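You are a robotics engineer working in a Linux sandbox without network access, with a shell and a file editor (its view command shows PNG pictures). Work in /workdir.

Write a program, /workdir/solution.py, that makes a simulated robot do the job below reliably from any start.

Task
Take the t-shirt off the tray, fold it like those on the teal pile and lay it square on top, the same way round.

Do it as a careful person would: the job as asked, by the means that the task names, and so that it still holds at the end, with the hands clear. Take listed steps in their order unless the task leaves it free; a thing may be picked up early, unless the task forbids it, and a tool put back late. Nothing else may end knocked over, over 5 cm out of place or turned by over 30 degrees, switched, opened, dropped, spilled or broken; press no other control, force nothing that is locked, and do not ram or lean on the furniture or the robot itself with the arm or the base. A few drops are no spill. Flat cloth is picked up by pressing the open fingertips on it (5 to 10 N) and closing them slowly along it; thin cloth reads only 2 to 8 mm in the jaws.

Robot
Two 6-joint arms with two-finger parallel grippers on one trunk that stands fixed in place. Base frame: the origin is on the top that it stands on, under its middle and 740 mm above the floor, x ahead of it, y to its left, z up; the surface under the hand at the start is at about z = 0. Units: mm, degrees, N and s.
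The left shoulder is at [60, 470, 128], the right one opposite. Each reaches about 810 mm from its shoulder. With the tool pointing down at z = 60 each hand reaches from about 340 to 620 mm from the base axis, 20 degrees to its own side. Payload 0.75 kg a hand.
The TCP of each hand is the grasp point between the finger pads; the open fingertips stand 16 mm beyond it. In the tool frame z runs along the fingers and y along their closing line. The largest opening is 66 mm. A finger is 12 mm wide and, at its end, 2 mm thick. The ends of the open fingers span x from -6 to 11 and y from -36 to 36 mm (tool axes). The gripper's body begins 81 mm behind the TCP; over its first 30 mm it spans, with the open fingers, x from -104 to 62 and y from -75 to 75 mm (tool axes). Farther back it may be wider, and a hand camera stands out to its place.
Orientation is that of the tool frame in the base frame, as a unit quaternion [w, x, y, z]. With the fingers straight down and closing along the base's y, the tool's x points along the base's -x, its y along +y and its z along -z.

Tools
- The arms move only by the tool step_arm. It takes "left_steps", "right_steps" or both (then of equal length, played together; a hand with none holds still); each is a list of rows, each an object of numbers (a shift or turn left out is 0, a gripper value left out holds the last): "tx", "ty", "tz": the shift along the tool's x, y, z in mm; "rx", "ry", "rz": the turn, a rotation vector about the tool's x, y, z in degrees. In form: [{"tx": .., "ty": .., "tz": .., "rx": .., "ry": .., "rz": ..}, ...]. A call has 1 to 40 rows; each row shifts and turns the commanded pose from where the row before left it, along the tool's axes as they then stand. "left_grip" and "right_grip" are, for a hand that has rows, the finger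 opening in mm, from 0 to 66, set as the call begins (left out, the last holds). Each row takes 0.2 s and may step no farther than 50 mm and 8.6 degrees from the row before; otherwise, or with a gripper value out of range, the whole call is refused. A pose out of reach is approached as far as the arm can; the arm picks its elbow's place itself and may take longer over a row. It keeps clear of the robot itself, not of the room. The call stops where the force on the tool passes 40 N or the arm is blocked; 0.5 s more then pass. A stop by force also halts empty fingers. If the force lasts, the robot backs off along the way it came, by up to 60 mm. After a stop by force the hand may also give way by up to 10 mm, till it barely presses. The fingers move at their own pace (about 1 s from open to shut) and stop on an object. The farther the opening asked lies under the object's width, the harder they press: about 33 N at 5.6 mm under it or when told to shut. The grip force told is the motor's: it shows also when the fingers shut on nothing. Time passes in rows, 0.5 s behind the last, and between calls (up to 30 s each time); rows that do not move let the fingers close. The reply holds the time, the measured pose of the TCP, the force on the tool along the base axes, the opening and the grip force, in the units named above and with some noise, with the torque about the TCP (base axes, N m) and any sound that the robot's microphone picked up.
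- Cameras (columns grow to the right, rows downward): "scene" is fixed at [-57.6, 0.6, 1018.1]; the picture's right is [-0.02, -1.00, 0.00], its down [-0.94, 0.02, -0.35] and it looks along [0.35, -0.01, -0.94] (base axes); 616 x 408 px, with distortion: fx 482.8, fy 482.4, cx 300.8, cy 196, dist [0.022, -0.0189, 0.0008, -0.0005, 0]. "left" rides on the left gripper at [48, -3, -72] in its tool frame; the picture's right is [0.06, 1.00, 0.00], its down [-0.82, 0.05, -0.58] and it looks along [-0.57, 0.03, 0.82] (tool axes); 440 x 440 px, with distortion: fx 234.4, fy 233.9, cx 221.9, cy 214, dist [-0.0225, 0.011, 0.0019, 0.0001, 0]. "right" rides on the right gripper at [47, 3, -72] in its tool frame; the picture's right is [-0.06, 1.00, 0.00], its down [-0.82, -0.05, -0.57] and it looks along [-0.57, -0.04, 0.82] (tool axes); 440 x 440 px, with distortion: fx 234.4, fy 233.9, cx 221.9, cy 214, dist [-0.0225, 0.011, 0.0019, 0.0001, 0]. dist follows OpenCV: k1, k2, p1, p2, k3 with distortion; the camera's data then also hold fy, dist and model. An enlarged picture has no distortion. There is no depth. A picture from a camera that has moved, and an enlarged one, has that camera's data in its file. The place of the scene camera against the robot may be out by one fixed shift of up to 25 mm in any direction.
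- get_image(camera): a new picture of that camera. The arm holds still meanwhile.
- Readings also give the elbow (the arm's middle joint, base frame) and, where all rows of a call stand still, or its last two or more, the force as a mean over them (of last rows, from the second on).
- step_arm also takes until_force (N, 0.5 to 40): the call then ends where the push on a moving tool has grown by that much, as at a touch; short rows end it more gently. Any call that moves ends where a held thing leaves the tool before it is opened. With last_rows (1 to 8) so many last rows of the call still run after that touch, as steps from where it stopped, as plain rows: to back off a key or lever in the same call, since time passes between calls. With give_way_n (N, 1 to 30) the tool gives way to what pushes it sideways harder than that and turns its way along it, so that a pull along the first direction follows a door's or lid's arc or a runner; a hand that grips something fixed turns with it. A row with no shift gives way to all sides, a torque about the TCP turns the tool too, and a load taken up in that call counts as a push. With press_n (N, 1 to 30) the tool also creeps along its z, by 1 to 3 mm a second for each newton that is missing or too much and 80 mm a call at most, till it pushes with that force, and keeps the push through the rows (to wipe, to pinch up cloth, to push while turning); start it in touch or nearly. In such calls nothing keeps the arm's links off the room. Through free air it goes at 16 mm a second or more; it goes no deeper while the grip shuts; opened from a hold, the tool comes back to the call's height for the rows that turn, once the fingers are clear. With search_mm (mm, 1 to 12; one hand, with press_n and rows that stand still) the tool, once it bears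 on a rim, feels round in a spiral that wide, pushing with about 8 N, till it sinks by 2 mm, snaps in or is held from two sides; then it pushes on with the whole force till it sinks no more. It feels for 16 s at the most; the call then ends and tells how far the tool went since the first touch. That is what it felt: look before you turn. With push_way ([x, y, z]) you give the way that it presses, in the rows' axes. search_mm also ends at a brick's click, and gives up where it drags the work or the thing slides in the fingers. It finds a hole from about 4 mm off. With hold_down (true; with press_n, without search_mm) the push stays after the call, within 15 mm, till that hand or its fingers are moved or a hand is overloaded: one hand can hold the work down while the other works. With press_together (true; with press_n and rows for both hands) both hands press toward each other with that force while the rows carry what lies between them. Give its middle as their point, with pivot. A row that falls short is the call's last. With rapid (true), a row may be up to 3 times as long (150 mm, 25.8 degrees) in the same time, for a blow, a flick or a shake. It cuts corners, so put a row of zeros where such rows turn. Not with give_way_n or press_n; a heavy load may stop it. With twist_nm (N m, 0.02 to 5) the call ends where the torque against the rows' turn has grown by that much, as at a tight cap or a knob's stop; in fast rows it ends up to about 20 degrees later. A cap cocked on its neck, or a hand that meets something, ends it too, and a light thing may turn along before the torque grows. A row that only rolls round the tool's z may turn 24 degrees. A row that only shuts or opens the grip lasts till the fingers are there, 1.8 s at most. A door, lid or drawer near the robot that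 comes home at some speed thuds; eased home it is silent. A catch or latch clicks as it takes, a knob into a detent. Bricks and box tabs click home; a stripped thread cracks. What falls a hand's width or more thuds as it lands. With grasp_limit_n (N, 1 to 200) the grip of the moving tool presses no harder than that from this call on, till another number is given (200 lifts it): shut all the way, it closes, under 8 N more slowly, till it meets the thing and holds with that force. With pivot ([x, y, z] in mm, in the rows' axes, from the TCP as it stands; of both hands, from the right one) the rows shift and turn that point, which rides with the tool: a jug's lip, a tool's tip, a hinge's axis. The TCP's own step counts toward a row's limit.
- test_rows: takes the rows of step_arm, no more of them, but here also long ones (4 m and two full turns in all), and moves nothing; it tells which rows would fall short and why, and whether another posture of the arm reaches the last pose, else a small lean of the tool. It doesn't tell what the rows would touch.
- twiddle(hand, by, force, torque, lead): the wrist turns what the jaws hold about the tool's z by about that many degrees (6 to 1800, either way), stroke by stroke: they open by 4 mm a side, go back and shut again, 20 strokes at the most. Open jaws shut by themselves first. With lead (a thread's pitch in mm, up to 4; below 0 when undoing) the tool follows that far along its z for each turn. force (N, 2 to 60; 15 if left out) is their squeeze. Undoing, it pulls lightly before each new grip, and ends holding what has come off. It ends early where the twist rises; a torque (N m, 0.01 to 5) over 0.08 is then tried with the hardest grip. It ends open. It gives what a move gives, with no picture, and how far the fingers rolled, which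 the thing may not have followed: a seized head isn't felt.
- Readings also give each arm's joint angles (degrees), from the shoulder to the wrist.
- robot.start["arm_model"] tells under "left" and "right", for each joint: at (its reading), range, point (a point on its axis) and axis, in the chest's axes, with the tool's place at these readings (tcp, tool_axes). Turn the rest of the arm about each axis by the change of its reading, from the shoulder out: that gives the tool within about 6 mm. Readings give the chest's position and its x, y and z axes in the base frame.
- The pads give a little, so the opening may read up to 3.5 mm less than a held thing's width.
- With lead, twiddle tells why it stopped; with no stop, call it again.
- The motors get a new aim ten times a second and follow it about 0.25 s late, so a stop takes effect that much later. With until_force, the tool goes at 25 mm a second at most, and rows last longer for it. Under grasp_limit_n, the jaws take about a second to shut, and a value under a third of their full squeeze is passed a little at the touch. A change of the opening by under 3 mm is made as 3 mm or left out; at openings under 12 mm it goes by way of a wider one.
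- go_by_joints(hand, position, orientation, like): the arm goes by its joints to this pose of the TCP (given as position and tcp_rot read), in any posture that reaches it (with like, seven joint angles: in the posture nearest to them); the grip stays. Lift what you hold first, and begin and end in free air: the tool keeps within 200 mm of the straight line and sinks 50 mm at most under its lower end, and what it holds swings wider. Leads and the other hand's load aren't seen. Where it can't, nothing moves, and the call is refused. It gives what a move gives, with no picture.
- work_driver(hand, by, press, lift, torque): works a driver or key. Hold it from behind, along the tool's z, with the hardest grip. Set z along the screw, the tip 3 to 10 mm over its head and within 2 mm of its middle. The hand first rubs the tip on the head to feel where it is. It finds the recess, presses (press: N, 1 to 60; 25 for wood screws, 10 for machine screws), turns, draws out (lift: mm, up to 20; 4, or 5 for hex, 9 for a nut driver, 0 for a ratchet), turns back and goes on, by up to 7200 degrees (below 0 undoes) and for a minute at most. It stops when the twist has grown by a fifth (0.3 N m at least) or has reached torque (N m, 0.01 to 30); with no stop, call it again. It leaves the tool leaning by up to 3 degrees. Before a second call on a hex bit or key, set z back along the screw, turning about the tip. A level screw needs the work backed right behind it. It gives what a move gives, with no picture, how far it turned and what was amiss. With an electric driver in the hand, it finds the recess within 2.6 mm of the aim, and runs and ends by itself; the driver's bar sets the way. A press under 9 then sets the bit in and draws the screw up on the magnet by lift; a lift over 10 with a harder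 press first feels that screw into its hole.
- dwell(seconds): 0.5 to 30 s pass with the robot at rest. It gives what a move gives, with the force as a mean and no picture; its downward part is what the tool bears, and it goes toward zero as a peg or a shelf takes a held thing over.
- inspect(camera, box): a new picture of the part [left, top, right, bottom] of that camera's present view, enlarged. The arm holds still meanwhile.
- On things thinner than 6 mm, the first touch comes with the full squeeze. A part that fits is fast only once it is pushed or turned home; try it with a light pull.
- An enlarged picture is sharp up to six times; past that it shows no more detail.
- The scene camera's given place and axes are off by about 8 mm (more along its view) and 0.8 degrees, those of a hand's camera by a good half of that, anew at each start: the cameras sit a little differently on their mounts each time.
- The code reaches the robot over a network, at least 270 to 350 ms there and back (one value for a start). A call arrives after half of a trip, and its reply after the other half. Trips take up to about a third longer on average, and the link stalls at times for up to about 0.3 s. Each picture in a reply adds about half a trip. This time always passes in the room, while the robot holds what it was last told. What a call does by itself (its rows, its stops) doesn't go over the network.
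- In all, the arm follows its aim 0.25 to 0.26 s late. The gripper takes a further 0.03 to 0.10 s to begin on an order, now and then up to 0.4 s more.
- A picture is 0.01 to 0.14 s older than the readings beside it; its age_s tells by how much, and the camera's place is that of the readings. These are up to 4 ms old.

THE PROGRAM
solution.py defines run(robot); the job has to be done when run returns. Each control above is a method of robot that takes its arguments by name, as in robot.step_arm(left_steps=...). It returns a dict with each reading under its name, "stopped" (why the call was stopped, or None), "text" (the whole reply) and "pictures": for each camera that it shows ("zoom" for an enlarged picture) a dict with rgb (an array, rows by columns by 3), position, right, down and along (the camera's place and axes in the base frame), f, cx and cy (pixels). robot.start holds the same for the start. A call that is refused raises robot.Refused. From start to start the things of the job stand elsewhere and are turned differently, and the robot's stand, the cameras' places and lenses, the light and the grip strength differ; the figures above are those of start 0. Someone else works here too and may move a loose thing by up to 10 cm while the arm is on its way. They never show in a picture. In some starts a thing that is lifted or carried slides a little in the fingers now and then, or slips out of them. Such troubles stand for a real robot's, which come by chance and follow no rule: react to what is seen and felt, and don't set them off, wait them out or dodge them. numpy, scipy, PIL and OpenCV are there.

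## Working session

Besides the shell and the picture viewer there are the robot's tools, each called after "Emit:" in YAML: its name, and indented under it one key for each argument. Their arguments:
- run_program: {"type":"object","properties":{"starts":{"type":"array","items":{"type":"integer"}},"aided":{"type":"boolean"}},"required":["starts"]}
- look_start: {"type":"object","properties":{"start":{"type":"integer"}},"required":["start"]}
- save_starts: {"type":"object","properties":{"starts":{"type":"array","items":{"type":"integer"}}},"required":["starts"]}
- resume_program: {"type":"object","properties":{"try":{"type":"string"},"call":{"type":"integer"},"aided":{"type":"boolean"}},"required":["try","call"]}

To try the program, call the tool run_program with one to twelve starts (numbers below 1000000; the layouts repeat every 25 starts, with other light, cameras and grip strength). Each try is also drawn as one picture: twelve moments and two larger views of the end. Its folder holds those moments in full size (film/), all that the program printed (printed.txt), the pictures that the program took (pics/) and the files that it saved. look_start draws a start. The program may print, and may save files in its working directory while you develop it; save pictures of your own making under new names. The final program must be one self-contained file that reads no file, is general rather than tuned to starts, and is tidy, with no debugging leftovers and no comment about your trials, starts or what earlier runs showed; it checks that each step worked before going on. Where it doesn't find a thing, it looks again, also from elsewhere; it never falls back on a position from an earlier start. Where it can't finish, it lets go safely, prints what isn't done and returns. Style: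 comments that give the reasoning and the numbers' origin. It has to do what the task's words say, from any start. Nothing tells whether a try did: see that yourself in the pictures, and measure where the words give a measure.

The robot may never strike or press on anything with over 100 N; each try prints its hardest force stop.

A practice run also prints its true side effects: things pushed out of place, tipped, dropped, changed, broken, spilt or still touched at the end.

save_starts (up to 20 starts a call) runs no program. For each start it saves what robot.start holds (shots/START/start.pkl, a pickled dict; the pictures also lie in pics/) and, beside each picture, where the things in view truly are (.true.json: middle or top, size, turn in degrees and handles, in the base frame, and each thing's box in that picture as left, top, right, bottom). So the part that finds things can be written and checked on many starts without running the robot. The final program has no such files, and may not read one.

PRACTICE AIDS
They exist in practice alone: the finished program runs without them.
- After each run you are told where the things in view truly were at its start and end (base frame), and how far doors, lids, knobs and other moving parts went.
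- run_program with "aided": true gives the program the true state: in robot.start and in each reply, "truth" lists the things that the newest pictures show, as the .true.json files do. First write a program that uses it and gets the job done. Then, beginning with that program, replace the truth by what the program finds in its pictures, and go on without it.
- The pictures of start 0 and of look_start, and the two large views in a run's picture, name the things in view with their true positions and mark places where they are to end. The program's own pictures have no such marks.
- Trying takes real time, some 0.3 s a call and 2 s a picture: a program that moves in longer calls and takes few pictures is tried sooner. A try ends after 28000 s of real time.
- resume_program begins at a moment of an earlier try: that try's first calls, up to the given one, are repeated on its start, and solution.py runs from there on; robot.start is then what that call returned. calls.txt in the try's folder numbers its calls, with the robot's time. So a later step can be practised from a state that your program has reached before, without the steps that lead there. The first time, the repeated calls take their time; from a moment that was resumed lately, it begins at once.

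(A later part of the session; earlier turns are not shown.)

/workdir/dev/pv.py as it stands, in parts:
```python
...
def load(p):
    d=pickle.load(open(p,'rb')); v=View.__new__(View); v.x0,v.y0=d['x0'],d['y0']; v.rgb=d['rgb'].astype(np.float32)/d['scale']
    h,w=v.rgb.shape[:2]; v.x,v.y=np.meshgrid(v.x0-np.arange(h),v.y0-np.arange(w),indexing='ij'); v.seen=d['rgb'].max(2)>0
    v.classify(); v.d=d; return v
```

```bash
cd /workdir; sed -n 300,600p dev/job.py; cat dev/mock.py dev/sheet.py dev/crop.py
```

```text
        note("grip?", round(hem.score, 2), round(sleeve.score, 2), corner is not None)

        def tip_near(point, outward):
            return far_end(view, mask & (np.hypot(view.x - point[0], view.y - point[1]) < 70), outward)

        if hem.score > 0.66 and all(dist(hem.xy(LENGTH, s * HALF), xy) > 70 for s in (1, -1) for xy in held.values()):
            return None, None, None
        if sleeve.score > (0.8 if corner else 0.66):
            spot = tip_near(sleeve.xy(112, sleeve.side * 268), way(sleeve.angle + sleeve.side * 105))
            hand = "right" if sleeve.origin[1] < spot[0][1] else "left"
            hand, grip = (OTHER[hand], "sleeves") if dist(spot[0], held[hand]) > 375 else (hand, "diagonal")
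            if pinch_pose(hand, *spot) is not None:
                return hand, spot, grip
        if corner:
            spot, hand = tip_near(*corner), max(HANDS, key=lambda h: dist(held[h], corner[0]))
            if pinch_pose(hand, *spot) is not None:
                return hand, spot, "hem"
        points = view.points(mask)
        loose = mask & (view.x > points[:, 0].max() - 130) & (np.abs(view.y) < 170)
        ends = {h: far_end(view, loose, way(SIDE[h] * 42)) for h in HANDS}
        hand = min(HANDS, key=lambda h: np.sum(np.linalg.norm(points - ends[h][0] + 16 * way(ends[h][1]), axis=1) < 50)
                   + 1e4 * (ends[h][0][0] < points[:, 0].max() - 80))
        return hand, ends[hand], "sleeves"

    def hang_by_sleeves(self, half):
        self.raise_hands()
        self.move(*[spread(x, z, half) for x, z in ((250, 450), (125, 430), (125, 375), (210, 270), (440, 70), (505, 32))])
        self.release()
        self.park()
        return "sleeves"

    def lay_by_sleeves(self, view, mask):
        spots = {h: far_end(view, mask & (view.x > 380), way(SIDE[h] * 75)) for h in HANDS}
        self.pinch(spots)
        return self.hang_by_sleeves(min(240, dist(spots["left"][0], spots["right"][0]) / 2 - 8))

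    def raise_hands(self):
        self.move({h: (at(self.tip(h), max(self.tip(h)[2], 105)), None) for h in HANDS})
        self.check()

    def lay_by_hem(self, view, mask, hem):
        corners = sorted((hem.xy(LENGTH - 15, s * (HALF - 20)) for s in (1, -1)), key=lambda p: -p[1])
        corners = [inside(view, mask, p, 13) for p in corners]
        self.pinch({h: (p, hem.angle + 90) for h, p in zip(HANDS, corners)}, opening=36, tilt=15)
        return self.hang_by_hem(dist(*corners) / 2 + 4)

    def hang_by_hem(self, half):
        self.raise_hands()
        self.move(*[pair(x, MIDDLE, z, half) for x, z in ((350, 300), (380, 540), (530, 505), (555, 420), (480, 240))],
                  pair(330, MIDDLE, 85, half, forward=10), pair(134, MIDDLE, 42, half), pair(100, MIDDLE, 28, half, step=20))
        self.check()
        self.release(opening=44)
        self.move(pair(88, MIDDLE, 70, half, step=20))
        self.park()
        return "hem"

    def flatten(self):
        done = []
        for count in range(V.get("tries", 16)):
            try:
                view, mask = self.retry(1, self.find_shirt)
                face_up = printed(view, mask).sum() > 500
                note("flatten", done, mask.sum(), "print", printed(view, mask).sum())
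                show("state", view)
                shirt = measure_laid(view.points(mask)) if done[-1:] == ["hem"] and mask.sum() > 135000 and not face_up else None
                if shirt and ready_to_fold(shirt, max(count - 4, 0)):
                    return shirt
                done.append(self.retry(1, self.spread_out, view, mask, shirt, face_up, done))
            except Trouble:
                done.append("missed")
        raise Trouble("the shirt would not lie flat")

    def find_shirt(self):
        view = self.look(tiles=2)
        return view, self.cloth(view)

    def spread_out(self, view, mask, shirt, face_up, done):
        if done[-2:] == ["missed"] * 2:
            self.lift_heap(0)
            return "moved"
        stuck = done[-4:] == ["sleeves", "hem"] * 2 or done[-3:] == ["hem"] * 3 or (shirt and shirt.sleeve < 200)
        if shirt and not stuck:
            return self.lay_by_sleeves(view, mask)
        hem = Outline(view, mask).fit(BOTTOM)
        note("hem fit", round(hem.score, 2), round(hem.angle))
        if hem.score > 0.57:
            wrong_way = (mask.sum() > 150000 or face_up) and face_up == (abs(wrap(hem.angle)) > 90)
            s = 1 if face_up else -1
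            corner = inside(view, mask, hem.xy(LENGTH, s * HALF), 12)
            corners = sorted((hem.xy(LENGTH - 15, s * (HALF - 20)) for s in (1, -1)), key=lambda p: -p[1])
            out_of_reach = any(pinch_pose(h, p, 0, 15) is None or p[0] > 530 for h, p in zip(HANDS, corners))
            if not (wrong_way or out_of_reach or stuck):
                return self.lay_by_hem(view, mask, hem)
            if pinch_pose("left", corner, 0) is not None and corner[0] < 520:
                return self.shake_out((corner, hem.angle + s * 45))
        ends = [far_end(view, mask & (view.x < 525), way(angle)) for angle in (-15, 40, 90, 140)]
        return self.shake_out(next((e for e in ends if dist(e[0], SHOULDER["left"][:2]) < 700), ends[2]))

    def shirt_points(self, shirt, spare=HANDS):
        view = self.look(ys=(-400, 260), spare=spare)
        show("side", view)
        return shirt.uv(view.points(self.cloth(view)))

    def fold_side(self, own, shirt):
        s, cross, deeper = SIDE[own], OTHER[own], 10 * self.attempt
        uv = self.shirt_points(shirt) * [1, -s]
        sleeve = uv[(uv[:, 0] > 60) & (uv[:, 0] < 170)]
        tip = sleeve[sleeve[:, 1] > sleeve[:, 1].max() - 20 - deeper].mean(0)
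        end = extent(uv, 0, 140, 15)[1]
        held = {own: tip, cross: np.array([end - 26 - deeper, extent(uv, 1, end - 25)[1] - 10 - deeper / 2])}
        if tip[1] < 175 or held[cross][1] < 135:
            raise Trouble("the side of the shirt does not lie open")
        line = {own: 143, cross: 118}
        note("side", own, held)
        self.pinch({own: (shirt.xy(held[own] * [1, -s]), shirt.angle + 90), cross: (shirt.xy(held[cross] * [1, -s]), s * 115)}, opening=34, tilt=30)
        floor = {h: min(self.tip(h)[2], 12) for h in HANDS}

        def arc(share, beyond=(0, 0)):
            leg = {}
            for (h, (u, v)), more in zip(held.items(), beyond):
                radius = v - line[h]
                xy = free_of_pole(h, shirt.xy(u, -s * (line[h] + radius * np.cos(np.pi * share) - more)))
                z = floor[h] + 10 + 14 * share + 0.75 * radius * np.sin(np.pi * share)
                leg[h] = at(xy, z), tool(-s * 90, 30 * (1 - share)) if h == own else tool(s * (115 + 15 * share), 30)
            return leg

        self.move(*[arc(share) for share in np.linspace(0, 1, 7)[1:]], step=25)
        uv = self.shirt_points(shirt, spare=()) * [1, -s]
        us = np.arange(170, 331, 20)
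        edges = np.array([extent(uv, 1, u, 3) for u in us])
        wanted = np.interp(us, [170, 330], V["wanted"])
        excess = edges[:, 1] - wanted if own == HANDS[0] else np.ptp(edges, axis=1) - 2 * wanted
        more = np.clip(2 * np.polyval(np.polyfit(us, excess, 1), [held[own][0], 420]), 0, [50, 40])
        note("excess", excess.round(), more)
        self.move(arc(1, more), step=15)
        self.release(opening=30)
        self.move({own: arc(1, more + 45)[own]}, step=15)
        self.park()

    def halve(self, shirt):
        deeper = 10 * self.attempt
        uv = self.shirt_points(shirt)
        edges = np.array([extent(uv, 1, u) for u in (60, 150, 250, 350, 440)])
        widths = np.ptp(edges, axis=1)
        note("strip", edges.round().tolist(), widths)
        if V.get("strict") and not (192 < widths[:3].max() < 228 and 150 < widths.min() and widths[3:].max() < 222):
            raise Trouble("the sides are not folded straight")
        at_top, at_hem, half = edges[0].mean(), edges[-1].mean(), widths[-1] / 2 - V["half"]
        spots = {h: free_of_pole(h, shirt.xy(extent(uv, 0, at_hem - SIDE[h] * half)[1] - 16 - deeper, at_hem - SIDE[h] * half)) for h in HANDS}
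        held = {h: shirt.uv(xy)[0] for h, xy in spots.items()}
        note("hem", held)
        self.pinch({h: (xy, shirt.angle + 90) for h, xy in spots.items()}, opening=36, tilt=33)
        floor = {h: min(self.tip(h)[2], 12) for h in HANDS}

        def arc(share, beyond=0.0, up=0.0):
            leg = {}
            for h in HANDS:
                radius = held[h] - V["line"]
                xy = shirt.xy(V["line"] + radius * np.cos(np.pi * share) - beyond,
                              at_hem + (at_top - at_hem) * share - SIDE[h] * (half + V["taut"] * min(2 * share, 1)))
                leg[h] = at(xy, floor[h] + 10 + up + 12 * share + 0.8 * radius * np.sin(np.pi * share)), tool(shirt.angle + SIDE[h] * 90, 33)
            return leg

        self.move(*[arc(share) for share in np.linspace(0, 1, 9)[1:]], step=30)
        self.release(opening=30)
        self.move(arc(1, 35, 0), arc(1, 40, 60), step=15)
        self.park()

    def find_packet(self):
        view = self.look((180, 620), (MIDDLE - 200, self.packet.box[:, 1].max() + 8 if self.pile_out else MIDDLE + 200), z=12)
        mask = solid(view.teal)
        self.packet = rectangle(view, mask)
        show("packet", view, lines=[self.packet.box])
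        return view.points(mask)

    def fold(self):
        shirt = self.flatten()
        for h in HANDS:
            self.retry(2, self.fold_side, h, shirt)
        self.retry(2, self.halve, shirt)
        points = self.find_packet()
        packet, uv = self.packet, shirt.uv(points)
        note("packet", packet.origin, round(packet.angle, 1), packet.size, "fill", round(len(points) / packet.size.prod(), 2), "fold", np.array([extent(uv, 0, v)[1].round() for v in (-70, 0, 70)]),
             "edges", [extent(uv, 1, u).round().tolist() for u in (50, 130, 200)])

    def find_pile(self, top=PILE_TOP, beyond=330):
        self.pile = footprint(self.lookout("left", 400), top, beyond)

    def push_pile(self, goal):
        pile = self.pile
        s = np.sign(goal.origin[1] - pile.origin[1])
        rot = tool(goal.angle + s * 90 + (5 if s > 0 else 0), 25)
        start, behind = pile.xy(0, -s * (PILE_WIDTH / 2 + 45)), goal.xy(0, -s * (PILE_WIDTH / 2 + 2))
        self.approach({"left": (start, rot)}, 66, hover=170)
        self.touch(["left"], 2, toward=-UP)
        self.press(["left"], 2, behind - start, rows=int(dist(start, behind) / 15), toward=-UP)
        self.adopt("left")
        self.move({"left": (at(behind - [0, s * 30], 30), rot)}, {"left": (at(behind - [0, s * 45], 170), rot)})
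        self.park(["left"])
        self.pile = goal

    def fetch_pile(self):
        edge = self.packet.box[:, 1].max()
        self.find_pile(beyond=edge + 8)
        self.pile_home = self.pile_home or self.pile
        self.pile_out = True
        goal = Frame([self.pile_home.origin[0], edge + 25 + PILE_WIDTH / 2], 0)
        self.push_pile(goal)
        view = self.look((100, 540), (edge + 8, edge + 330), PILE_TOP)
        self.pile = footprint(view.cams, PILE_TOP, edge + 8)
        if dist(self.pile.origin, goal.origin) > 40 or np.abs(self.pile.size - [PILE_LENGTH, PILE_WIDTH]).max() > 30:
            raise Trouble("the pile has not come along")
        self.sample = find_print(view, self.pile)

    def clear_pile(self):
        for _ in range(4):
            view = self.look()
            u, v = np.moveaxis(self.pile.uv(np.stack([view.x, view.y], -1)), 2, 0)
            loose = ndimage.binary_opening(view.teal & ((np.abs(u) > PILE_LENGTH / 2 + 30) | (np.abs(v) > PILE_WIDTH / 2 + 20)), iterations=3)
            in_the_way = loose & (v > -PILE_WIDTH / 2 - 70)
            note("clear", loose.sum(), in_the_way.sum())
            show("clear", view, mask=loose)
            if loose.sum() > 15000 and in_the_way.sum() < 500:
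                return
            if loose.sum() > 8000:
                self.carry_off(inside(view, largest(loose), self.pile.xy(0, -PILE_WIDTH / 2 - 80), 20), 0)
            else:
                self.carry_off(self.pile.xy(0, 0), PILE_TOP + 15)
        raise Trouble("the shirt does not come off the pile")

    def return_pile(self, top):
        if self.attempt:
            self.find_pile(top, 60)
        self.push_pile(self.pile_home)
        self.find_pile(top, 300)
        if dist(self.pile.origin, self.pile_home.origin) > 30:
            raise Trouble("the pile is not back in its place")
        self.pile_out = False

    def lift_packet(self):
        points = self.find_packet()
        uv = self.packet.uv(points)
        packet, half, tilt = self.packet, 72, 30
        middle = extent(uv, 1, 50 - packet.size[0] / 2).mean()
        poses = {}
        for h in HANDS:
            v = middle + SIDE[h] * half
            poses[h] = packet.xy(extent(uv, 0, v)[0] + 12, v), turn(UP * np.radians(packet.angle)) @ tool(-SIDE[h] * 90, tilt)
        self.approach(poses, 44, hover=90)
        self.touch(HANDS, 3)
        self.shut(HANDS, 3)

    def place(self):
        half, tilt = 72, 30
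        self.retry(2, self.lift_packet)
        x, y = (self.tip("left") + self.tip("right"))[:2] / 2
        self.move(pair(x + 15, y, 90, half + 2, tilt), pair(x + 70, y, 210, half + 2, tilt), pair(x + 70, y, 340, half + 2, tilt), step=30)
        self.check()
        length = PILE_LENGTH - V["held"]

        def over(d, height, inward=tilt, **more):
            return {h: (at(self.pile.xy(d - PILE_LENGTH / 2, SIDE[h] * (half + 2)), 10 + PILE_TOP + height),
                        tool(self.pile.angle - SIDE[h] * 90, inward + (8 if h == "right" else 0))) for h in HANDS} | more

        self.move(over(V["from"], length + 60), over(V["from"], length - 5), {"rows": 2}, step=25)
        self.check()
        self.move(over(20, length - 50), over(75, length - 95), over(140, 70), over(length - 25, 32), over(length, 20), step=15)
        self.release(opening=34)
        self.move(over(length + 40, 22), over(length + 40, 80), step=15)
        self.park()

    def judge(self):
        x, y = self.pile.origin
        view = self.look((x - 200, x + 200), (y - 200, y + 200), 62)
        show("placed", view, lines=[self.pile.xy(np.array([[1, 1], [1, -1], [-1, -1], [-1, 1]]) * [PILE_LENGTH / 2, PILE_WIDTH / 2])])
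        logo, slant = find_print(view, self.pile)
        both = footprint(view.cams, 66, 0)
        uv = self.pile.uv(both.points)
        note("judge", logo - self.sample[0], round(slant - self.sample[1], 1), uv.min(0), uv.max(0))
"""A kinematic stand-in for the robot that shows recorded top views; only for catching programming errors."""
import sys,pickle,glob,os; sys.path.insert(0,'/workdir/dev')
import numpy as np,cv2
from scipy.spatial.transform import Rotation as R
import base
from base import View,project
class Mock:
    class Refused(Exception): pass
    def __init__(s,start=21):
        s.start=pickle.load(open(f'/workdir/shots/{start}/start.pkl','rb')); s.st=dict(s.start); s.pose={}; s.mount={}
        for h in ('left','right'):
            w,x,y,z=s.start[h+'_tcp_rot']; p,r=np.array(s.start[h+'_position'],float),R.from_quat([x,y,z,w]).as_matrix(); s.pose[h]=[p,r]
            c=s.start['pictures'][h]; s.mount[h]=dict(c,position=r.T@(np.array(c['position'])-p),**{k:r.T@np.array(c[k]) for k in ('right','down','along')})
        rng=np.random.default_rng(0); n=cv2.GaussianBlur(rng.normal(size=(1100,1700)),(0,0),4)*100
        s.bg=np.clip(np.array([170,130,85])*(1+n[...,None]/100),0,255).astype(np.uint8); s.world=s.bg.copy(); s.calls=0
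    def clear(s): s.world=s.bg.copy()
    def put(s,pkl,shift=(0,0),only_teal=True):
        d=pickle.load(open(sorted(glob.glob(pkl))[-1],'rb')); im=d['rgb']; f=im.astype(float)
        m=(f[...,1]>1.25*f[...,0])&(f[...,2]>1.15*f[...,0])
        from scipy import ndimage
        m=ndimage.binary_fill_holes(base.largest(m)) if only_teal else im.max(2)>0
        r,c=np.nonzero(m); s.world[(r+900-d['x0']-shift[0]).astype(int),(c+950-d['y0']-shift[1]).astype(int)]=im[m]
    def tray(s,x,y): s.world[900-x-165:900-x+165,950-y-130:950-y+130]=(170,165,155)
    def render(s,c):
        H,W=c['rgb'].shape[:2]; u,v=np.meshgrid(np.arange(W),np.arange(H)); ray=((u-c['cx'])/c['f'])[...,None]*c['right']+((v-c['cy'])/c['f'])[...,None]*c['down']+c['along']
        p=c['position']+ray*((15-c['position'][2])/np.minimum(ray[...,2],-.01))[...,None]
        c={k:v for k,v in c.items() if k not in('dist','fy')}; c['rgb']=cv2.remap(s.world,(950-p[...,1]).astype('f'),(900-p[...,0]).astype('f'),cv2.INTER_LINEAR,borderMode=cv2.BORDER_REFLECT); return c
    def get_image(s,camera):
        if camera=='scene': c=s.start['pictures']['scene']
        else:
            p,r=s.pose[camera]; m=s.mount[camera]; c=dict(m,position=p+r@m['position'],**{k:r@m[k] for k in ('right','down','along')})
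        return dict(pictures={camera:s.render(c)},text='',stopped=None)
    def inspect(s,camera,box):
        c=s.start['pictures']['scene']; k=2
        return dict(pictures={'zoom':s.render(dict(c,f=c['f']*k,cx=(c['cx']-box[0])*k,cy=(c['cy']-box[1])*k,rgb=np.zeros(((box[3]-box[1])*k,(box[2]-box[0])*k,3))))},text='',stopped=None)
    def step_arm(s,**k):
        import json; json.dumps(k); s.calls+=1; st=dict(s.st,text='',stopped=None,clock=s.calls)
        for h in ('left','right'):
            assert h+'_grip' not in k or h+'_steps' in k
            assert 1<=len(k.get(h+'_steps',[0]))<=40
            for row in k.get(h+'_steps',[]):
                t=np.array([row[a] for a in('tx','ty','tz')]); w=np.array([row[a] for a in('rx','ry','rz')]); assert np.linalg.norm(t)<=50 and np.linalg.norm(w)<=8.6
                p,r=s.pose[h]; s.pose[h]=[p+r@t,r@R.from_rotvec(np.radians(w)).as_matrix()]
            p,r=s.pose[h]; x,y,z,w=R.from_matrix(r).as_quat(); st[h+'_position']=list(p); st[h+'_tcp_rot']=[w,x,y,z]
            if h+'_grip' in k: st[h+'_finger_gap']=max(k[h+'_grip'],3)
        s.st=st; return st
import sys,glob,cv2,numpy as np,os
pat=sys.argv[2] if len(sys.argv)>2 else '*'
H=int(sys.argv[3]) if len(sys.argv)>3 else 400
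fs=[]
for r in sys.argv[1].split(','):
  for run in sorted(glob.glob(f'/workdir/runs/{r}*' if '_' not in r else f'/workdir/runs/{r}')):
    fs+=sorted(set(f for p in pat.split(',') for f in glob.glob(f'{run}/{p}.png' if '/' in p else f'{run}/pics/{p}.png')))
fs=[f for f in fs if not os.path.basename(f).startswith('000_')]
rows=[];cur=[];w=0
for f in fs:
    im=cv2.imread(f); im=cv2.resize(im,(int(im.shape[1]*H/im.shape[0]),H),interpolation=cv2.INTER_AREA)
    im=cv2.convertScaleAbs(im,alpha=min(1.6,135/np.percentile(im,70)))
    cv2.putText(im,f.split('start')[1].split('/')[0]+':'+os.path.basename(f)[:-4],(4,16),0,.55,(0,255,255),2)
    if w+im.shape[1]>1850: rows.append(cur);cur=[];w=0
    cur.append(im);w+=im.shape[1]
rows.append(cur); rows=[np.hstack(r) for r in rows]; W=max(r.shape[1] for r in rows)
cv2.imwrite('/workdir/v.png',np.vstack([np.pad(r,((0,0),(0,W-r.shape[1]),(0,0))) for r in rows]))
import sys,glob,cv2,numpy as np,os,pickle
# crop.py runs patterns height x0 x1 y0 y1
H=int(sys.argv[3]); x0,x1,y0,y1=map(int,sys.argv[4:8]); ims=[]
for r in sys.argv[1].split(','):
  for run in sorted(glob.glob(f'/workdir/runs/{r}*' if '_' not in r else f'/workdir/runs/{r}')):
    for f in sorted(set(f for p in sys.argv[2].split(',') for f in glob.glob(f'{run}/dbg/{p}.png'))):
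        d=pickle.load(open(f[:-3]+'pkl','rb')); im=cv2.imread(f)
        im=cv2.warpAffine(im,np.float32([[1,0,y1-d['y0']],[0,1,x1-d['x0']]]),(y1-y0,x1-x0))
        im=cv2.resize(im,(int(im.shape[1]*H/im.shape[0]),H),interpolation=cv2.INTER_AREA); im=cv2.convertScaleAbs(im,alpha=1.45)
        cv2.putText(im,f.split('start')[1].split('/')[0]+':'+os.path.basename(f)[:-4],(2,14),0,.5,(0,0,255),2); ims.append(im)
n=max(1,min(len(ims),1850//ims[0].shape[1])); ims+=[ims[0]*0]*(-len(ims)%n)
cv2.imwrite('/workdir/v.png',np.vstack([np.hstack(ims[i:i+n]) for i in range(0,len(ims),n)]))
```

```bash
cd /workdir; python3 dev/crop.py 030_start2,030_start10,030_start11,030_start5,030_start9,030_start82 '*packet,*placed' 330 170 590 -210 370; ls runs/030_start2 runs/030_start2/film runs/030_start2/dbg; grep -v '^\[[0-9]* [0-9]*s [0-9]*r\]    ' runs/030_start2/log.txt | cut -c1-400
```

```text
runs/030_start2:
calls.txt
dbg
film
film.png
log.txt
pics
printed.txt
solution.py
st_126.pkl
st_141.pkl
st_152.pkl
st_165.pkl
st_49.pkl

runs/030_start2/dbg:
034_footprint.pkl
034_footprint.png
035_heap.pkl
035_heap.png
043_tray.pkl
043_tray.png
044_tray.pkl
044_tray.png
051_state.pkl
051_state.png
056_line.pkl
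056_line.png
062_diag.pkl
062_diag.png
072_state.pkl
072_state.png
082_state.pkl
082_state.png
091_state.pkl
091_state.png
101_state.pkl
101_state.png
102_side.pkl
102_side.png
110_side.pkl
110_side.png
118_side.pkl
118_side.png
126_packet.pkl
126_packet.png
134_footprint.pkl
134_footprint.png
141_footprint.pkl
141_footprint.png
142_packet.pkl
142_packet.png
152_footprint.pkl
152_footprint.png
152_placed.pkl
152_placed.png
165_footprint.pkl
165_footprint.png
171_tray.pkl
171_tray.png

runs/030_start2/film:
00_0s.png
01_24s.png
02_47s.png
03_72s.png
04_97s.png
05_131s.png
06_165s.png
07_206s.png
08_267s.png
09_357s.png
10_427s.png
11_481s.png
[0 0s 0r] {'lines': (134, 103), 'half': 62, 'line': 254, 'held': 24, 'tries': 6, 'from': -35}
[26 47s 31r] calibration [0.1 0.4 0.7 0.7 0.5 0.3 0.9 0.9 0.5 0.4 0.7 0.6]
[29 50s 42r] aligned [ 1.6 -1.2  1.1] 0.59 105325
[31 55s 53r] aligned [ 1.4 -1.2  1.5] 0.67 128355
[33 60s 68r] aligned [ 1.4 -1.   1.6] 0.76 117653
[34 66s 72r] footprint [316.4 585.9] -0.4 [230.1 212.8]
[43 91s 302r] tray [ 311.1 -199. ] -14.1 [333.9 264.6]
[44 91s 303r] tray [ 311.  -198.9] -14.1 [334.2 264.5]
[49 104s 312r] CK tray call 49 {'own_corners': [[278, 102, 8], [438, 184, 11], [245, 159, 25], [237, 37, 1]], 'neck': [188, 133, 12], 'lies_open': 0.28, 'top_z': 85}
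[51 104s 315r] flatten [] 49484 shirt [0.19, 203.73, 9.24, 103.7] hem [0.42, 122.75] print 1102
[62 145s 571r] grip? 0.37 0.69 False
[62 145s 571r] diag left sleeves
[72 178s 854r] flatten ['sleeves'] 130385 shirt [0.36, 676.14, 38.06, -177.0] hem [0.96, -176.5] print 0
[82 212s 1079r] flatten ['sleeves', 'hem'] 168227 shirt [0.55, 560.31, -26.67, 183.49] hem [0.91, 181.58] print 0
[82 212s 1079r] ready? [[35.0, 474.0], [23.0, 482.0], [33.0, 486.0]] [350.5 348.5 349.4] [198.2 261.1]
[91 241s 1248r] flatten ['sleeves', 'hem', 'sleeves'] 146004 shirt [0.35, 612.09, 39.49, -172.98] hem [0.89, -176.87] print 0
[101 275s 1438r] flatten ['sleeves', 'hem', 'sleeves', 'hem'] 165501 shirt [0.56, 554.69, -27.09, -176.85] hem [0.94, -178.86] print 0
[101 275s 1438r] ready? [[35.0, 467.0], [22.0, 473.0], [33.0, 478.0]] [349.  348.5 350.2] [222.2 231.3]
[102 275s 1440r] side left {'left': array([ 95.6, 210. ]), 'right': array([441.1, 166.1])}
[110 300s 1565r] side right {'right': array([ 99.8, 218.1]), 'left': array([462.5, 163.4])}
[118 332s 1762r] strip [[-91.0, 111.0], [-96.0, 102.0], [-101.0, 100.0], [-101.0, 91.0], [-96.0, 72.0]] [202.1 198.1 201.  192.8 167.6]
[118 332s 1762r] hem {'left': np.float64(463.3252826924002), 'right': np.float64(470.14342802783636)}
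[126 361s 1913r] packet [430.5 -38.9] 1.8 [242.4 206.6] fill 0.91 fold [241. 245. 243.] edges [[-91.0, 107.0], [-99.0, 103.0], [-100.0, 105.0]]
[126 361s 1913r] CK half call 126 {'own_corners': [[522, -39, 4], [529, 2, 16], [435, -28, 11], [459, -78, 9]], 'neck': [514, -37, 1], 'lies_open': 0.26, 'top_z': 39}
[129 364s 1918r] aligned [ 1.6 -1.2  1. ] 0.6 105585
[131 368s 1922r] aligned [ 1.5 -1.1  1.5] 0.59 123417
[133 372s 1927r] aligned [ 1.3 -1.   1.4] 0.7 121570
[134 376s 1930r] footprint [317. 587.] 0.0 [230. 214.]
[141 398s 1953r] footprint [316.8 208.9] 1.2 [233.8 211. ]
[141 398s 1953r] TP [([318.0, 207.0, 31.0], 92.0), ([307.0, 204.0, 10.0], 91.0)]
[141 398s 1953r] CK pile call 141 {'own_corners': [[522, -39, 4], [529, 2, 16], [435, -28, 11], [459, -78, 9]], 'neck': [514, -37, 1], 'lies_open': 0.26, 'top_z': 39}
[152 432s 2203r] footprint [323.1 205.6] 2.0 [248.2 209.6]
[152 432s 2203r] judge [56.8  7.9] 2920 [97.1  1.9] 906 [-119.5 -110. ] [131.9 103.2]
[152 432s 2203r] TS [{'name': 'teal t-shirt', 'centre': [334.0, 205.0, 57.0], 'corners': [[439.0, 110.0, 51.0], [434.0, 310.0, 53.0], [223.0, 292.0, 63.0], [218.0, 97.0, 42.0]], 'top_z': 84.0, 'own_corners': [[212.0, 124.0, 54.0], [225.0, 266.0, 51.0], [309.0, 219.0, 70.0], [271.0, 170.0, 57.0]], 'lies_open': 0.26, 'neck': [227.0, 215.0, 44.0]}] [([318.0, 207.0, 31.0], 92.0), ([307.0, 204.0, 10.0]
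[152 432s 2203r] CK placed call 152 {'own_corners': [[212, 124, 54], [225, 266, 51], [309, 219, 70], [271, 170, 57]], 'neck': [227, 215, 44], 'lies_open': 0.26, 'top_z': 84}
[160 456s 2281r] aligned [ 1.6 -1.2  1.1] 0.58 107456
[162 460s 2286r] aligned [ 1.5 -1.2  1.3] 0.6 128391
[164 464s 2290r] aligned [ 1.5 -0.9  1.7] 0.68 120467
[165 469s 2292r] footprint [311.2 581.1] -2.8 [240.6 207.3]
[165 469s 2292r] CK back call 165 {'own_corners': [[197, 501, 54], [221, 642, 51], [300, 588, 70], [258, 542, 56]], 'neck': [218, 591, 43], 'lies_open': 0.26, 'top_z': 84}
[171 480s 2301r] tray [ 302.8 -205.9] -11.6 [334.1 264.9]
```

View /workdir/v.png

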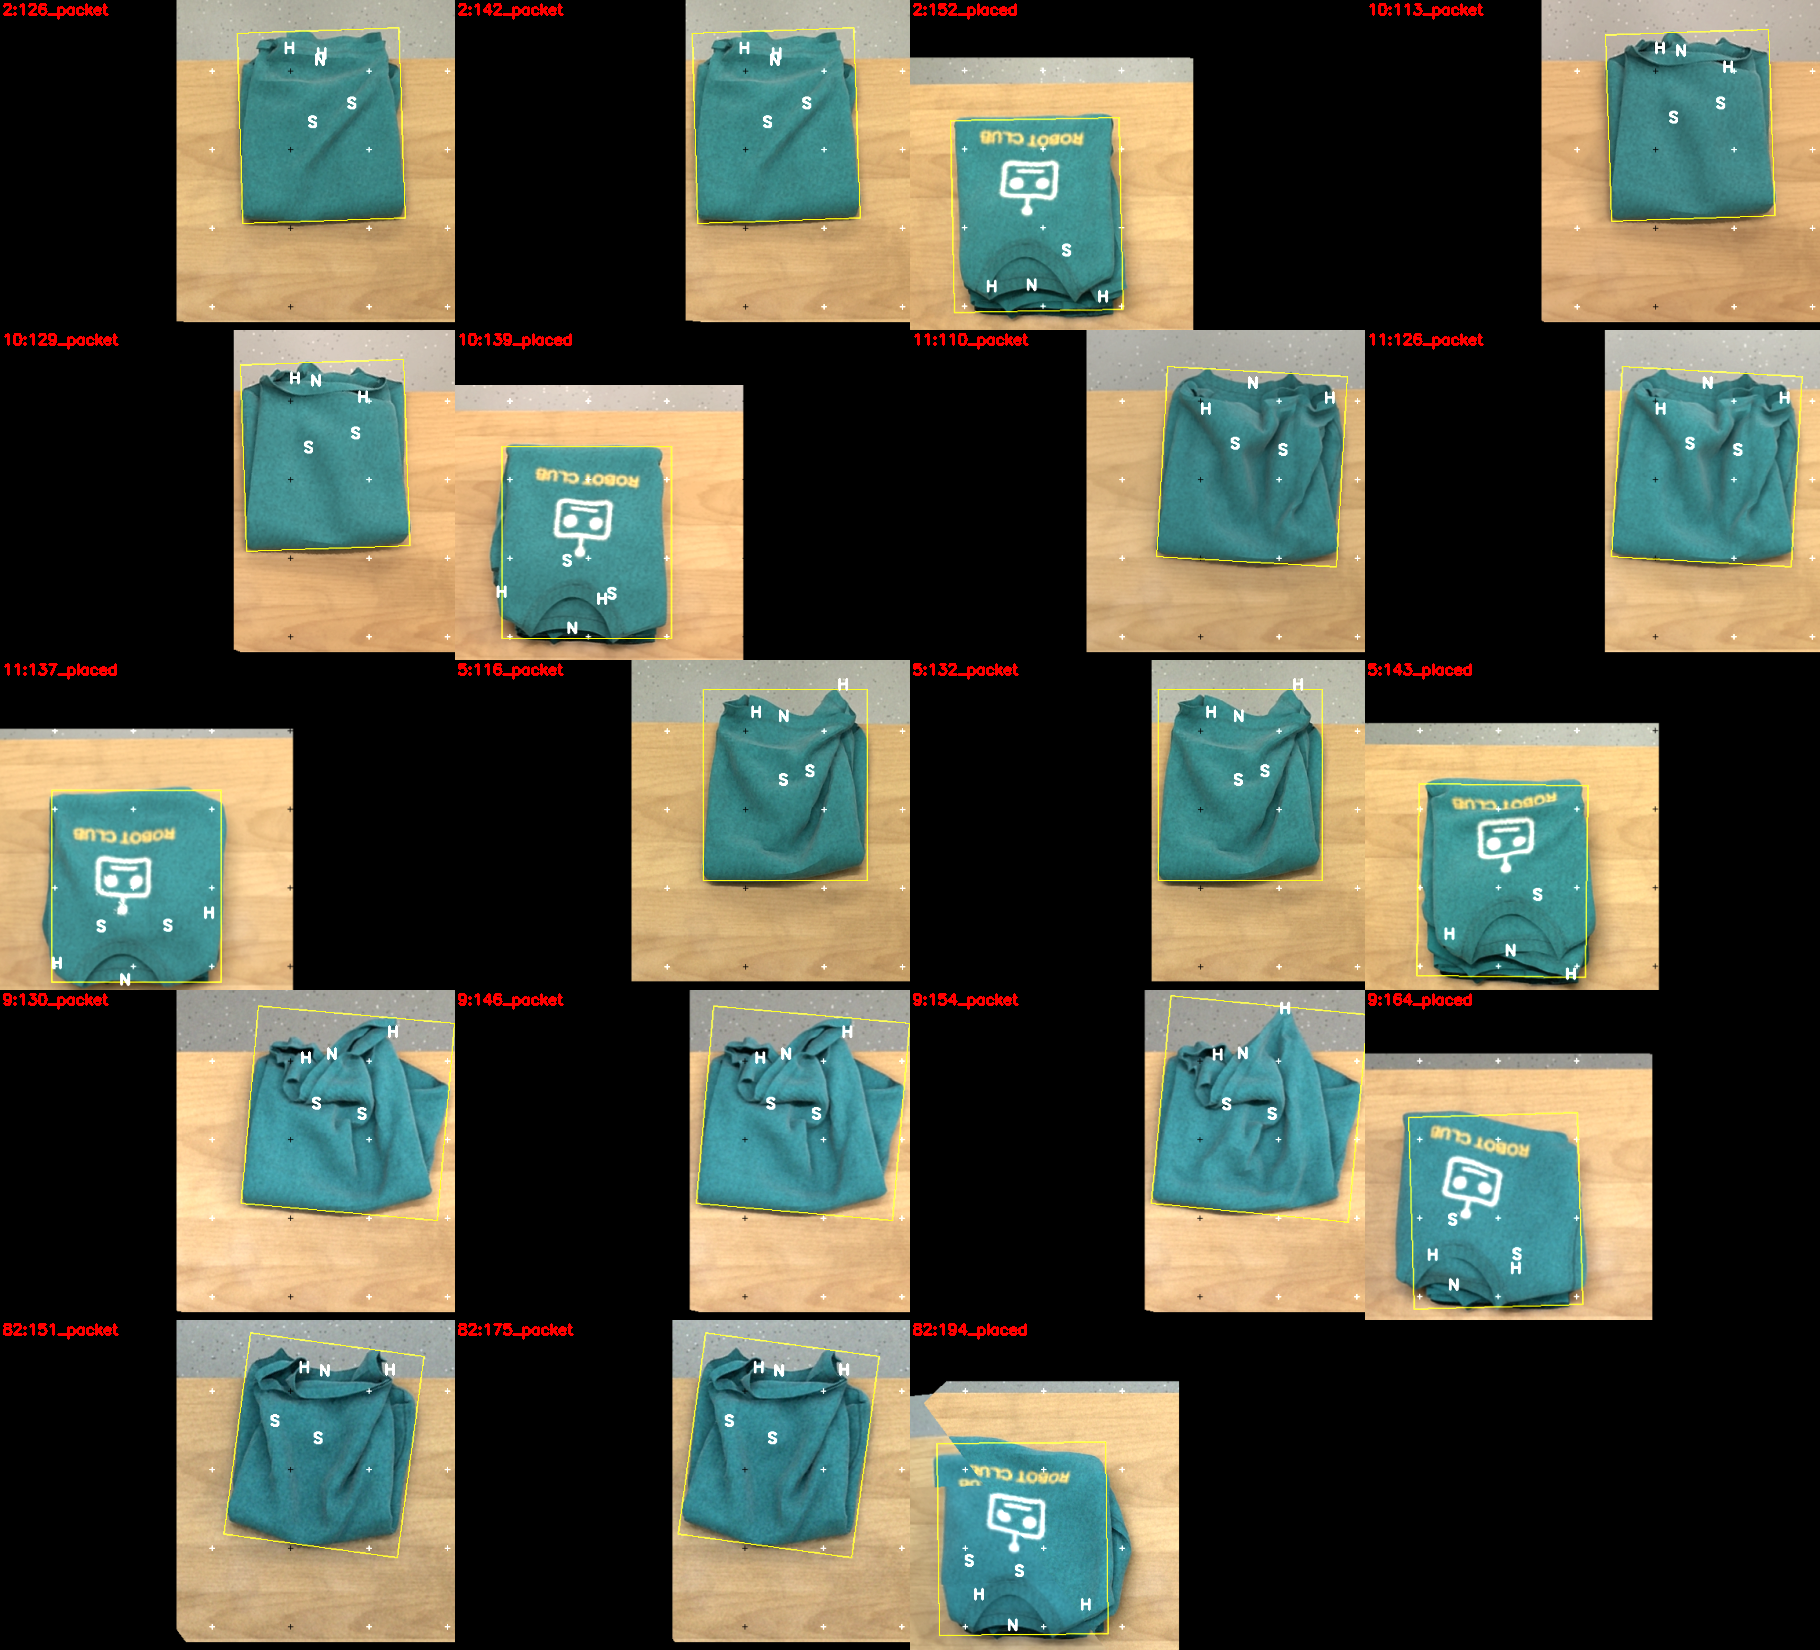

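```bash
cd /workdir; cat > dev/res.py <<'E'
"""true outline of the placed shirt in the frame of the true pile top, from the TS lines of the logs"""
import sys,glob,re,ast,numpy as np
np.set_printoptions(precision=0,suppress=True,linewidth=200)
for run in sorted(glob.glob(f'/workdir/runs/{sys.argv[1]}_*'),key=lambda r:int(r.split('start')[1])):
    for l in open(run+'/log.txt'):
        if '] TS ' in l:
            a,b=l.split('] TS ')[1].split('}] ')
            t=ast.literal_eval(a+'}]')[0]; p=max(ast.literal_eval(b),key=lambda q:q[0][2]); c=np.array(p[0][:2]); ang=np.radians(p[1]-90)
            R=np.array([[np.cos(ang),np.sin(ang)],[-np.sin(ang),np.cos(ang)]]); f=lambda q:(np.array(q)[...,:2]-c)@R.T
            k=f(t['corners']); e=k[0]-k[3] if abs((k[0]-k[3])[0])>abs((k[0]-k[1])[0]) else k[0]-k[1]
            us,vs=np.sort(k[:,0]),np.sort(k[:,1])
            print(run.split('/')[-1],'u',us,'v',vs,'turn %.1f'%((np.degrees(np.arctan2(e[1],e[0]))+90)%180-90),'neck',f(t['neck']),'own',f(t['own_corners']).round().tolist(),'top',t['top_z'])
E
python3 dev/res.py 030; for s in 2 10 11 5 9 82; do head -1 runs/030_start$s/log.txt; grep -h 'packet \[' runs/030_start$s/log.txt | cut -c1-200; done; python3 - <<'E'
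import json
d=json.load(open('/workdir/shots/0/pics/000_scene.true.json')) if __import__('os').path.exists('/workdir/shots/0/pics/000_scene.true.json') else None
print(d)
E
ls shots/0 shots/0/*
```

```text
030_start2 u [-104.  -92.  118.  120.] v [-106. -101.   88.   99.] turn 1.4 neck [-91.  11.] own [[-109.0, -79.0], [-91.0, 62.0], [-9.0, 12.0], [-48.0, -35.0]] top 84.0
030_start5 u [-122.  -88.  123.  134.] v [-92. -89.  76. 101.] turn -0.7 neck [-89. -13.] own [[-119.0, -90.0], [-68.0, 65.0], [-17.0, 8.0], [-18.0, -48.0]] top 83.0
030_start9 u [-100.  -84.   79.  129.] v [-106. -103.  119.  129.] turn -2.9 neck [-94.  57.] own [[-74.0, -23.0], [-56.0, 83.0], [-11.0, 56.0], [-56.0, -25.0]] top 82.0
030_start10 u [-107.  -92.  117.  127.] v [-99. -98.  99. 110.] turn 0.3 neck [-107.   20.] own [[-72.0, -20.0], [-58.0, 108.0], [-21.0, 23.0], [-65.0, -33.0]] top 80.0
030_start11 u [-114. -103.  106.  112.] v [-112. -102.  103.  110.] turn 1.8 neck [-119.   13.] own [[-34.0, -94.0], [-98.0, 100.0], [-51.0, 43.0], [-50.0, -42.0]] top 82.0
030_start82 u [-114.  -96.  103.  135.] v [-97. -87.  99. 100.] turn -0.2 neck [-101.   19.] own [[-75.0, -74.0], [-62.0, 62.0], [-19.0, 74.0], [-32.0, 10.0]] top 81.0
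[0 0s 0r] {'lines': (134, 103), 'half': 62, 'line': 254, 'held': 24, 'tries': 6, 'from': -35}
[126 361s 1913r] packet [430.5 -38.9] 1.8 [242.4 206.6] fill 0.91 fold [241. 245. 243.] edges [[-91.0, 107.0], [-99.0, 103.0], [-100.0, 105.0]]
[0 0s 0r] {'lines': (134, 103), 'half': 62, 'line': 260, 'held': 24, 'tries': 6, 'from': -15}
[113 311s 1602r] packet [431.2 -44. ] 2.0 [237.3 207.7] fill 0.9 fold [248. 250. 246.] edges [[-107.0, 98.0], [-105.0, 97.0], [-105.0, 99.0]]
[0 0s 0r] {'lines': (138, 108), 'half': 62, 'line': 260, 'held': 24, 'tries': 6, 'from': -15}
[110 296s 1653r] packet [416.3 -65.1] -3.3 [242.8 229.3] fill 0.9 fold [252. 258. 253.] edges [[-100.0, 109.0], [-108.0, 117.0], [-112.0, 112.0]]
[0 0s 0r] {'lines': (134, 103), 'half': 62, 'line': 260, 'held': 24, 'tries': 6, 'from': -35}
[116 314s 1780r] packet [431.5 -50.5] 0.0 [243. 209.] fill 0.84 fold [246. 244. 232.] edges [[-92.0, 94.0], [-102.0, 97.0], [-108.0, 95.0]]
[0 0s 0r] {'lines': (138, 108), 'half': 62, 'line': 254, 'held': 24, 'tries': 6, 'from': -15}
[130 365s 1951r] packet [433.5 -73.2] -5.0 [252.3 250.8] fill 0.78 fold [238. 246. 243.] edges [[-91.0, 95.0], [-102.0, 148.0], [-111.0, 127.0]]
[0 0s 0r] {'lines': (138, 108), 'half': 62, 'line': 260, 'held': 24, 'tries': 6, 'from': -35}
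[151 377s 1759r] packet [431.  -42.6] -7.6 [258.  222.6] fill 0.83 fold [236. 250. 242.] edges [[-94.0, 112.0], [-105.0, 120.0], [-120.0, 102.0]]
{'time_s': 0.0, 'things': [{'name': 'teal t-shirt', 'centre': [270.0, -184.0, 32.0], 'corners': [[354.0, -271.0, 14.0], [292.0, -67.0, 26.0], [158.0, -168.0, 6.0], [294.0, -312.0, 11.0]], 'top_z': 97.0, 'own_corners': [[349.0, -265.0, 6.0], [291.0, -127.0, 5.0], [286.0, -146.0, 24.0], [277.0, -273.0, 5.0]], 'lies_open': 0.21, 'neck': [213.0, -143.0, 9.0], 'box': [330, 167, 441, 265]}, {'name': 'folded teal t-shirt', 'centre': [321.0, 583.0, 31.0], 'size': [215.0, 244.0, 21.0], 'yaw': 91.0, 'tilt': 0, 'foot_top_z': [21.0, 41.0], 'box': [-19, 142, 78, 244]}, {'name': 'folded teal t-shirt', 'centre': [313.0, 578.0, 10.0], 'size': [215.0, 244.0, 21.0], 'yaw': 89.0, 'tilt': 0, 'foot_top_z': [-2.0, 22.0], 'box': [-19, 151, 86, 249]}, {'name': 'laundry tray', 'centre': [268.0, -184.0, 11.0], 'size': [260.0, 330.0, 22.0], 'yaw': 71.0, 'tilt': 0, 'foot_top_z': [0.0, 22.0], 'box': [306, 134, 458, 304]}]}
shots/0/start.pkl

shots/0:
pics
start.pkl

shots/0/pics:
000_left.json
000_left.png
000_left.true.json
000_right.json
000_right.png
000_right.true.json
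000_scene.json
000_scene.png
000_scene.true.json
```

```bash
cd /workdir; python3 - <<'E'
import glob,pickle
for s in (2,10,11,5,9,82):
    out=[]
    for f in sorted(glob.glob(f'runs/030_start{s}/dbg/*.pkl')):
        if any(k in f for k in ('state','side','packet','placed')):
            t=[t for t in pickle.load(open(f,'rb'))['truth'] if t['name']=='teal t-shirt']
            if t: out.append(f"{f.split('_')[-1][:4]}:{t[0]['top_z']:.0f}/{t[0]['centre'][2]:.0f}")
    print(s,*out)
E
ls runs/030_start10/pics | tail -30
```

```text
2 stat:85/23 stat:27/6 stat:37/4 stat:33/7 stat:25/4 side:25/4 side:40/6 side:41/9 pack:39/13 pack:39/13 plac:84/57
10 stat:84/21 stat:29/6 stat:31/3 side:31/3 side:34/5 side:43/8 pack:45/14 pack:45/14 plac:80/57
11 stat:77/24 stat:29/6 stat:30/4 side:30/4 side:42/6 side:41/8 pack:56/14 pack:56/14 plac:82/57
5 stat:86/23 stat:42/6 stat:22/4 side:22/4 side:38/6 side:38/8 pack:46/14 pack:46/14 plac:83/56
9 stat:85/24 stat:26/6 stat:31/4 stat:42/8 stat:27/4 side:27/4 side:32/6 side:34/9 pack:51/14 pack:51/14 pack:50/12 plac:82/57
82 stat:95/25 stat:30/6 stat:26/4 side:26/4 side:38/6 side:38/8 pack:51/13 pack:51/13 plac:81/56
125_zoom.json
125_zoom.png
135_zoom.json
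135_zoom.png
146_zoom.json
146_zoom.png
147_scene.json
147_scene.png
149_left.json
149_left.png
151_left.json
151_left.png
153_left.json
153_left.png
162_zoom.json
162_zoom.png
163_zoom.json
163_zoom.png
175_zoom.json
175_zoom.png
182_scene.json
182_scene.png
184_left.json
184_left.png
186_left.json
186_left.png
188_left.json
188_left.png
196_zoom.json
196_zoom.png
```

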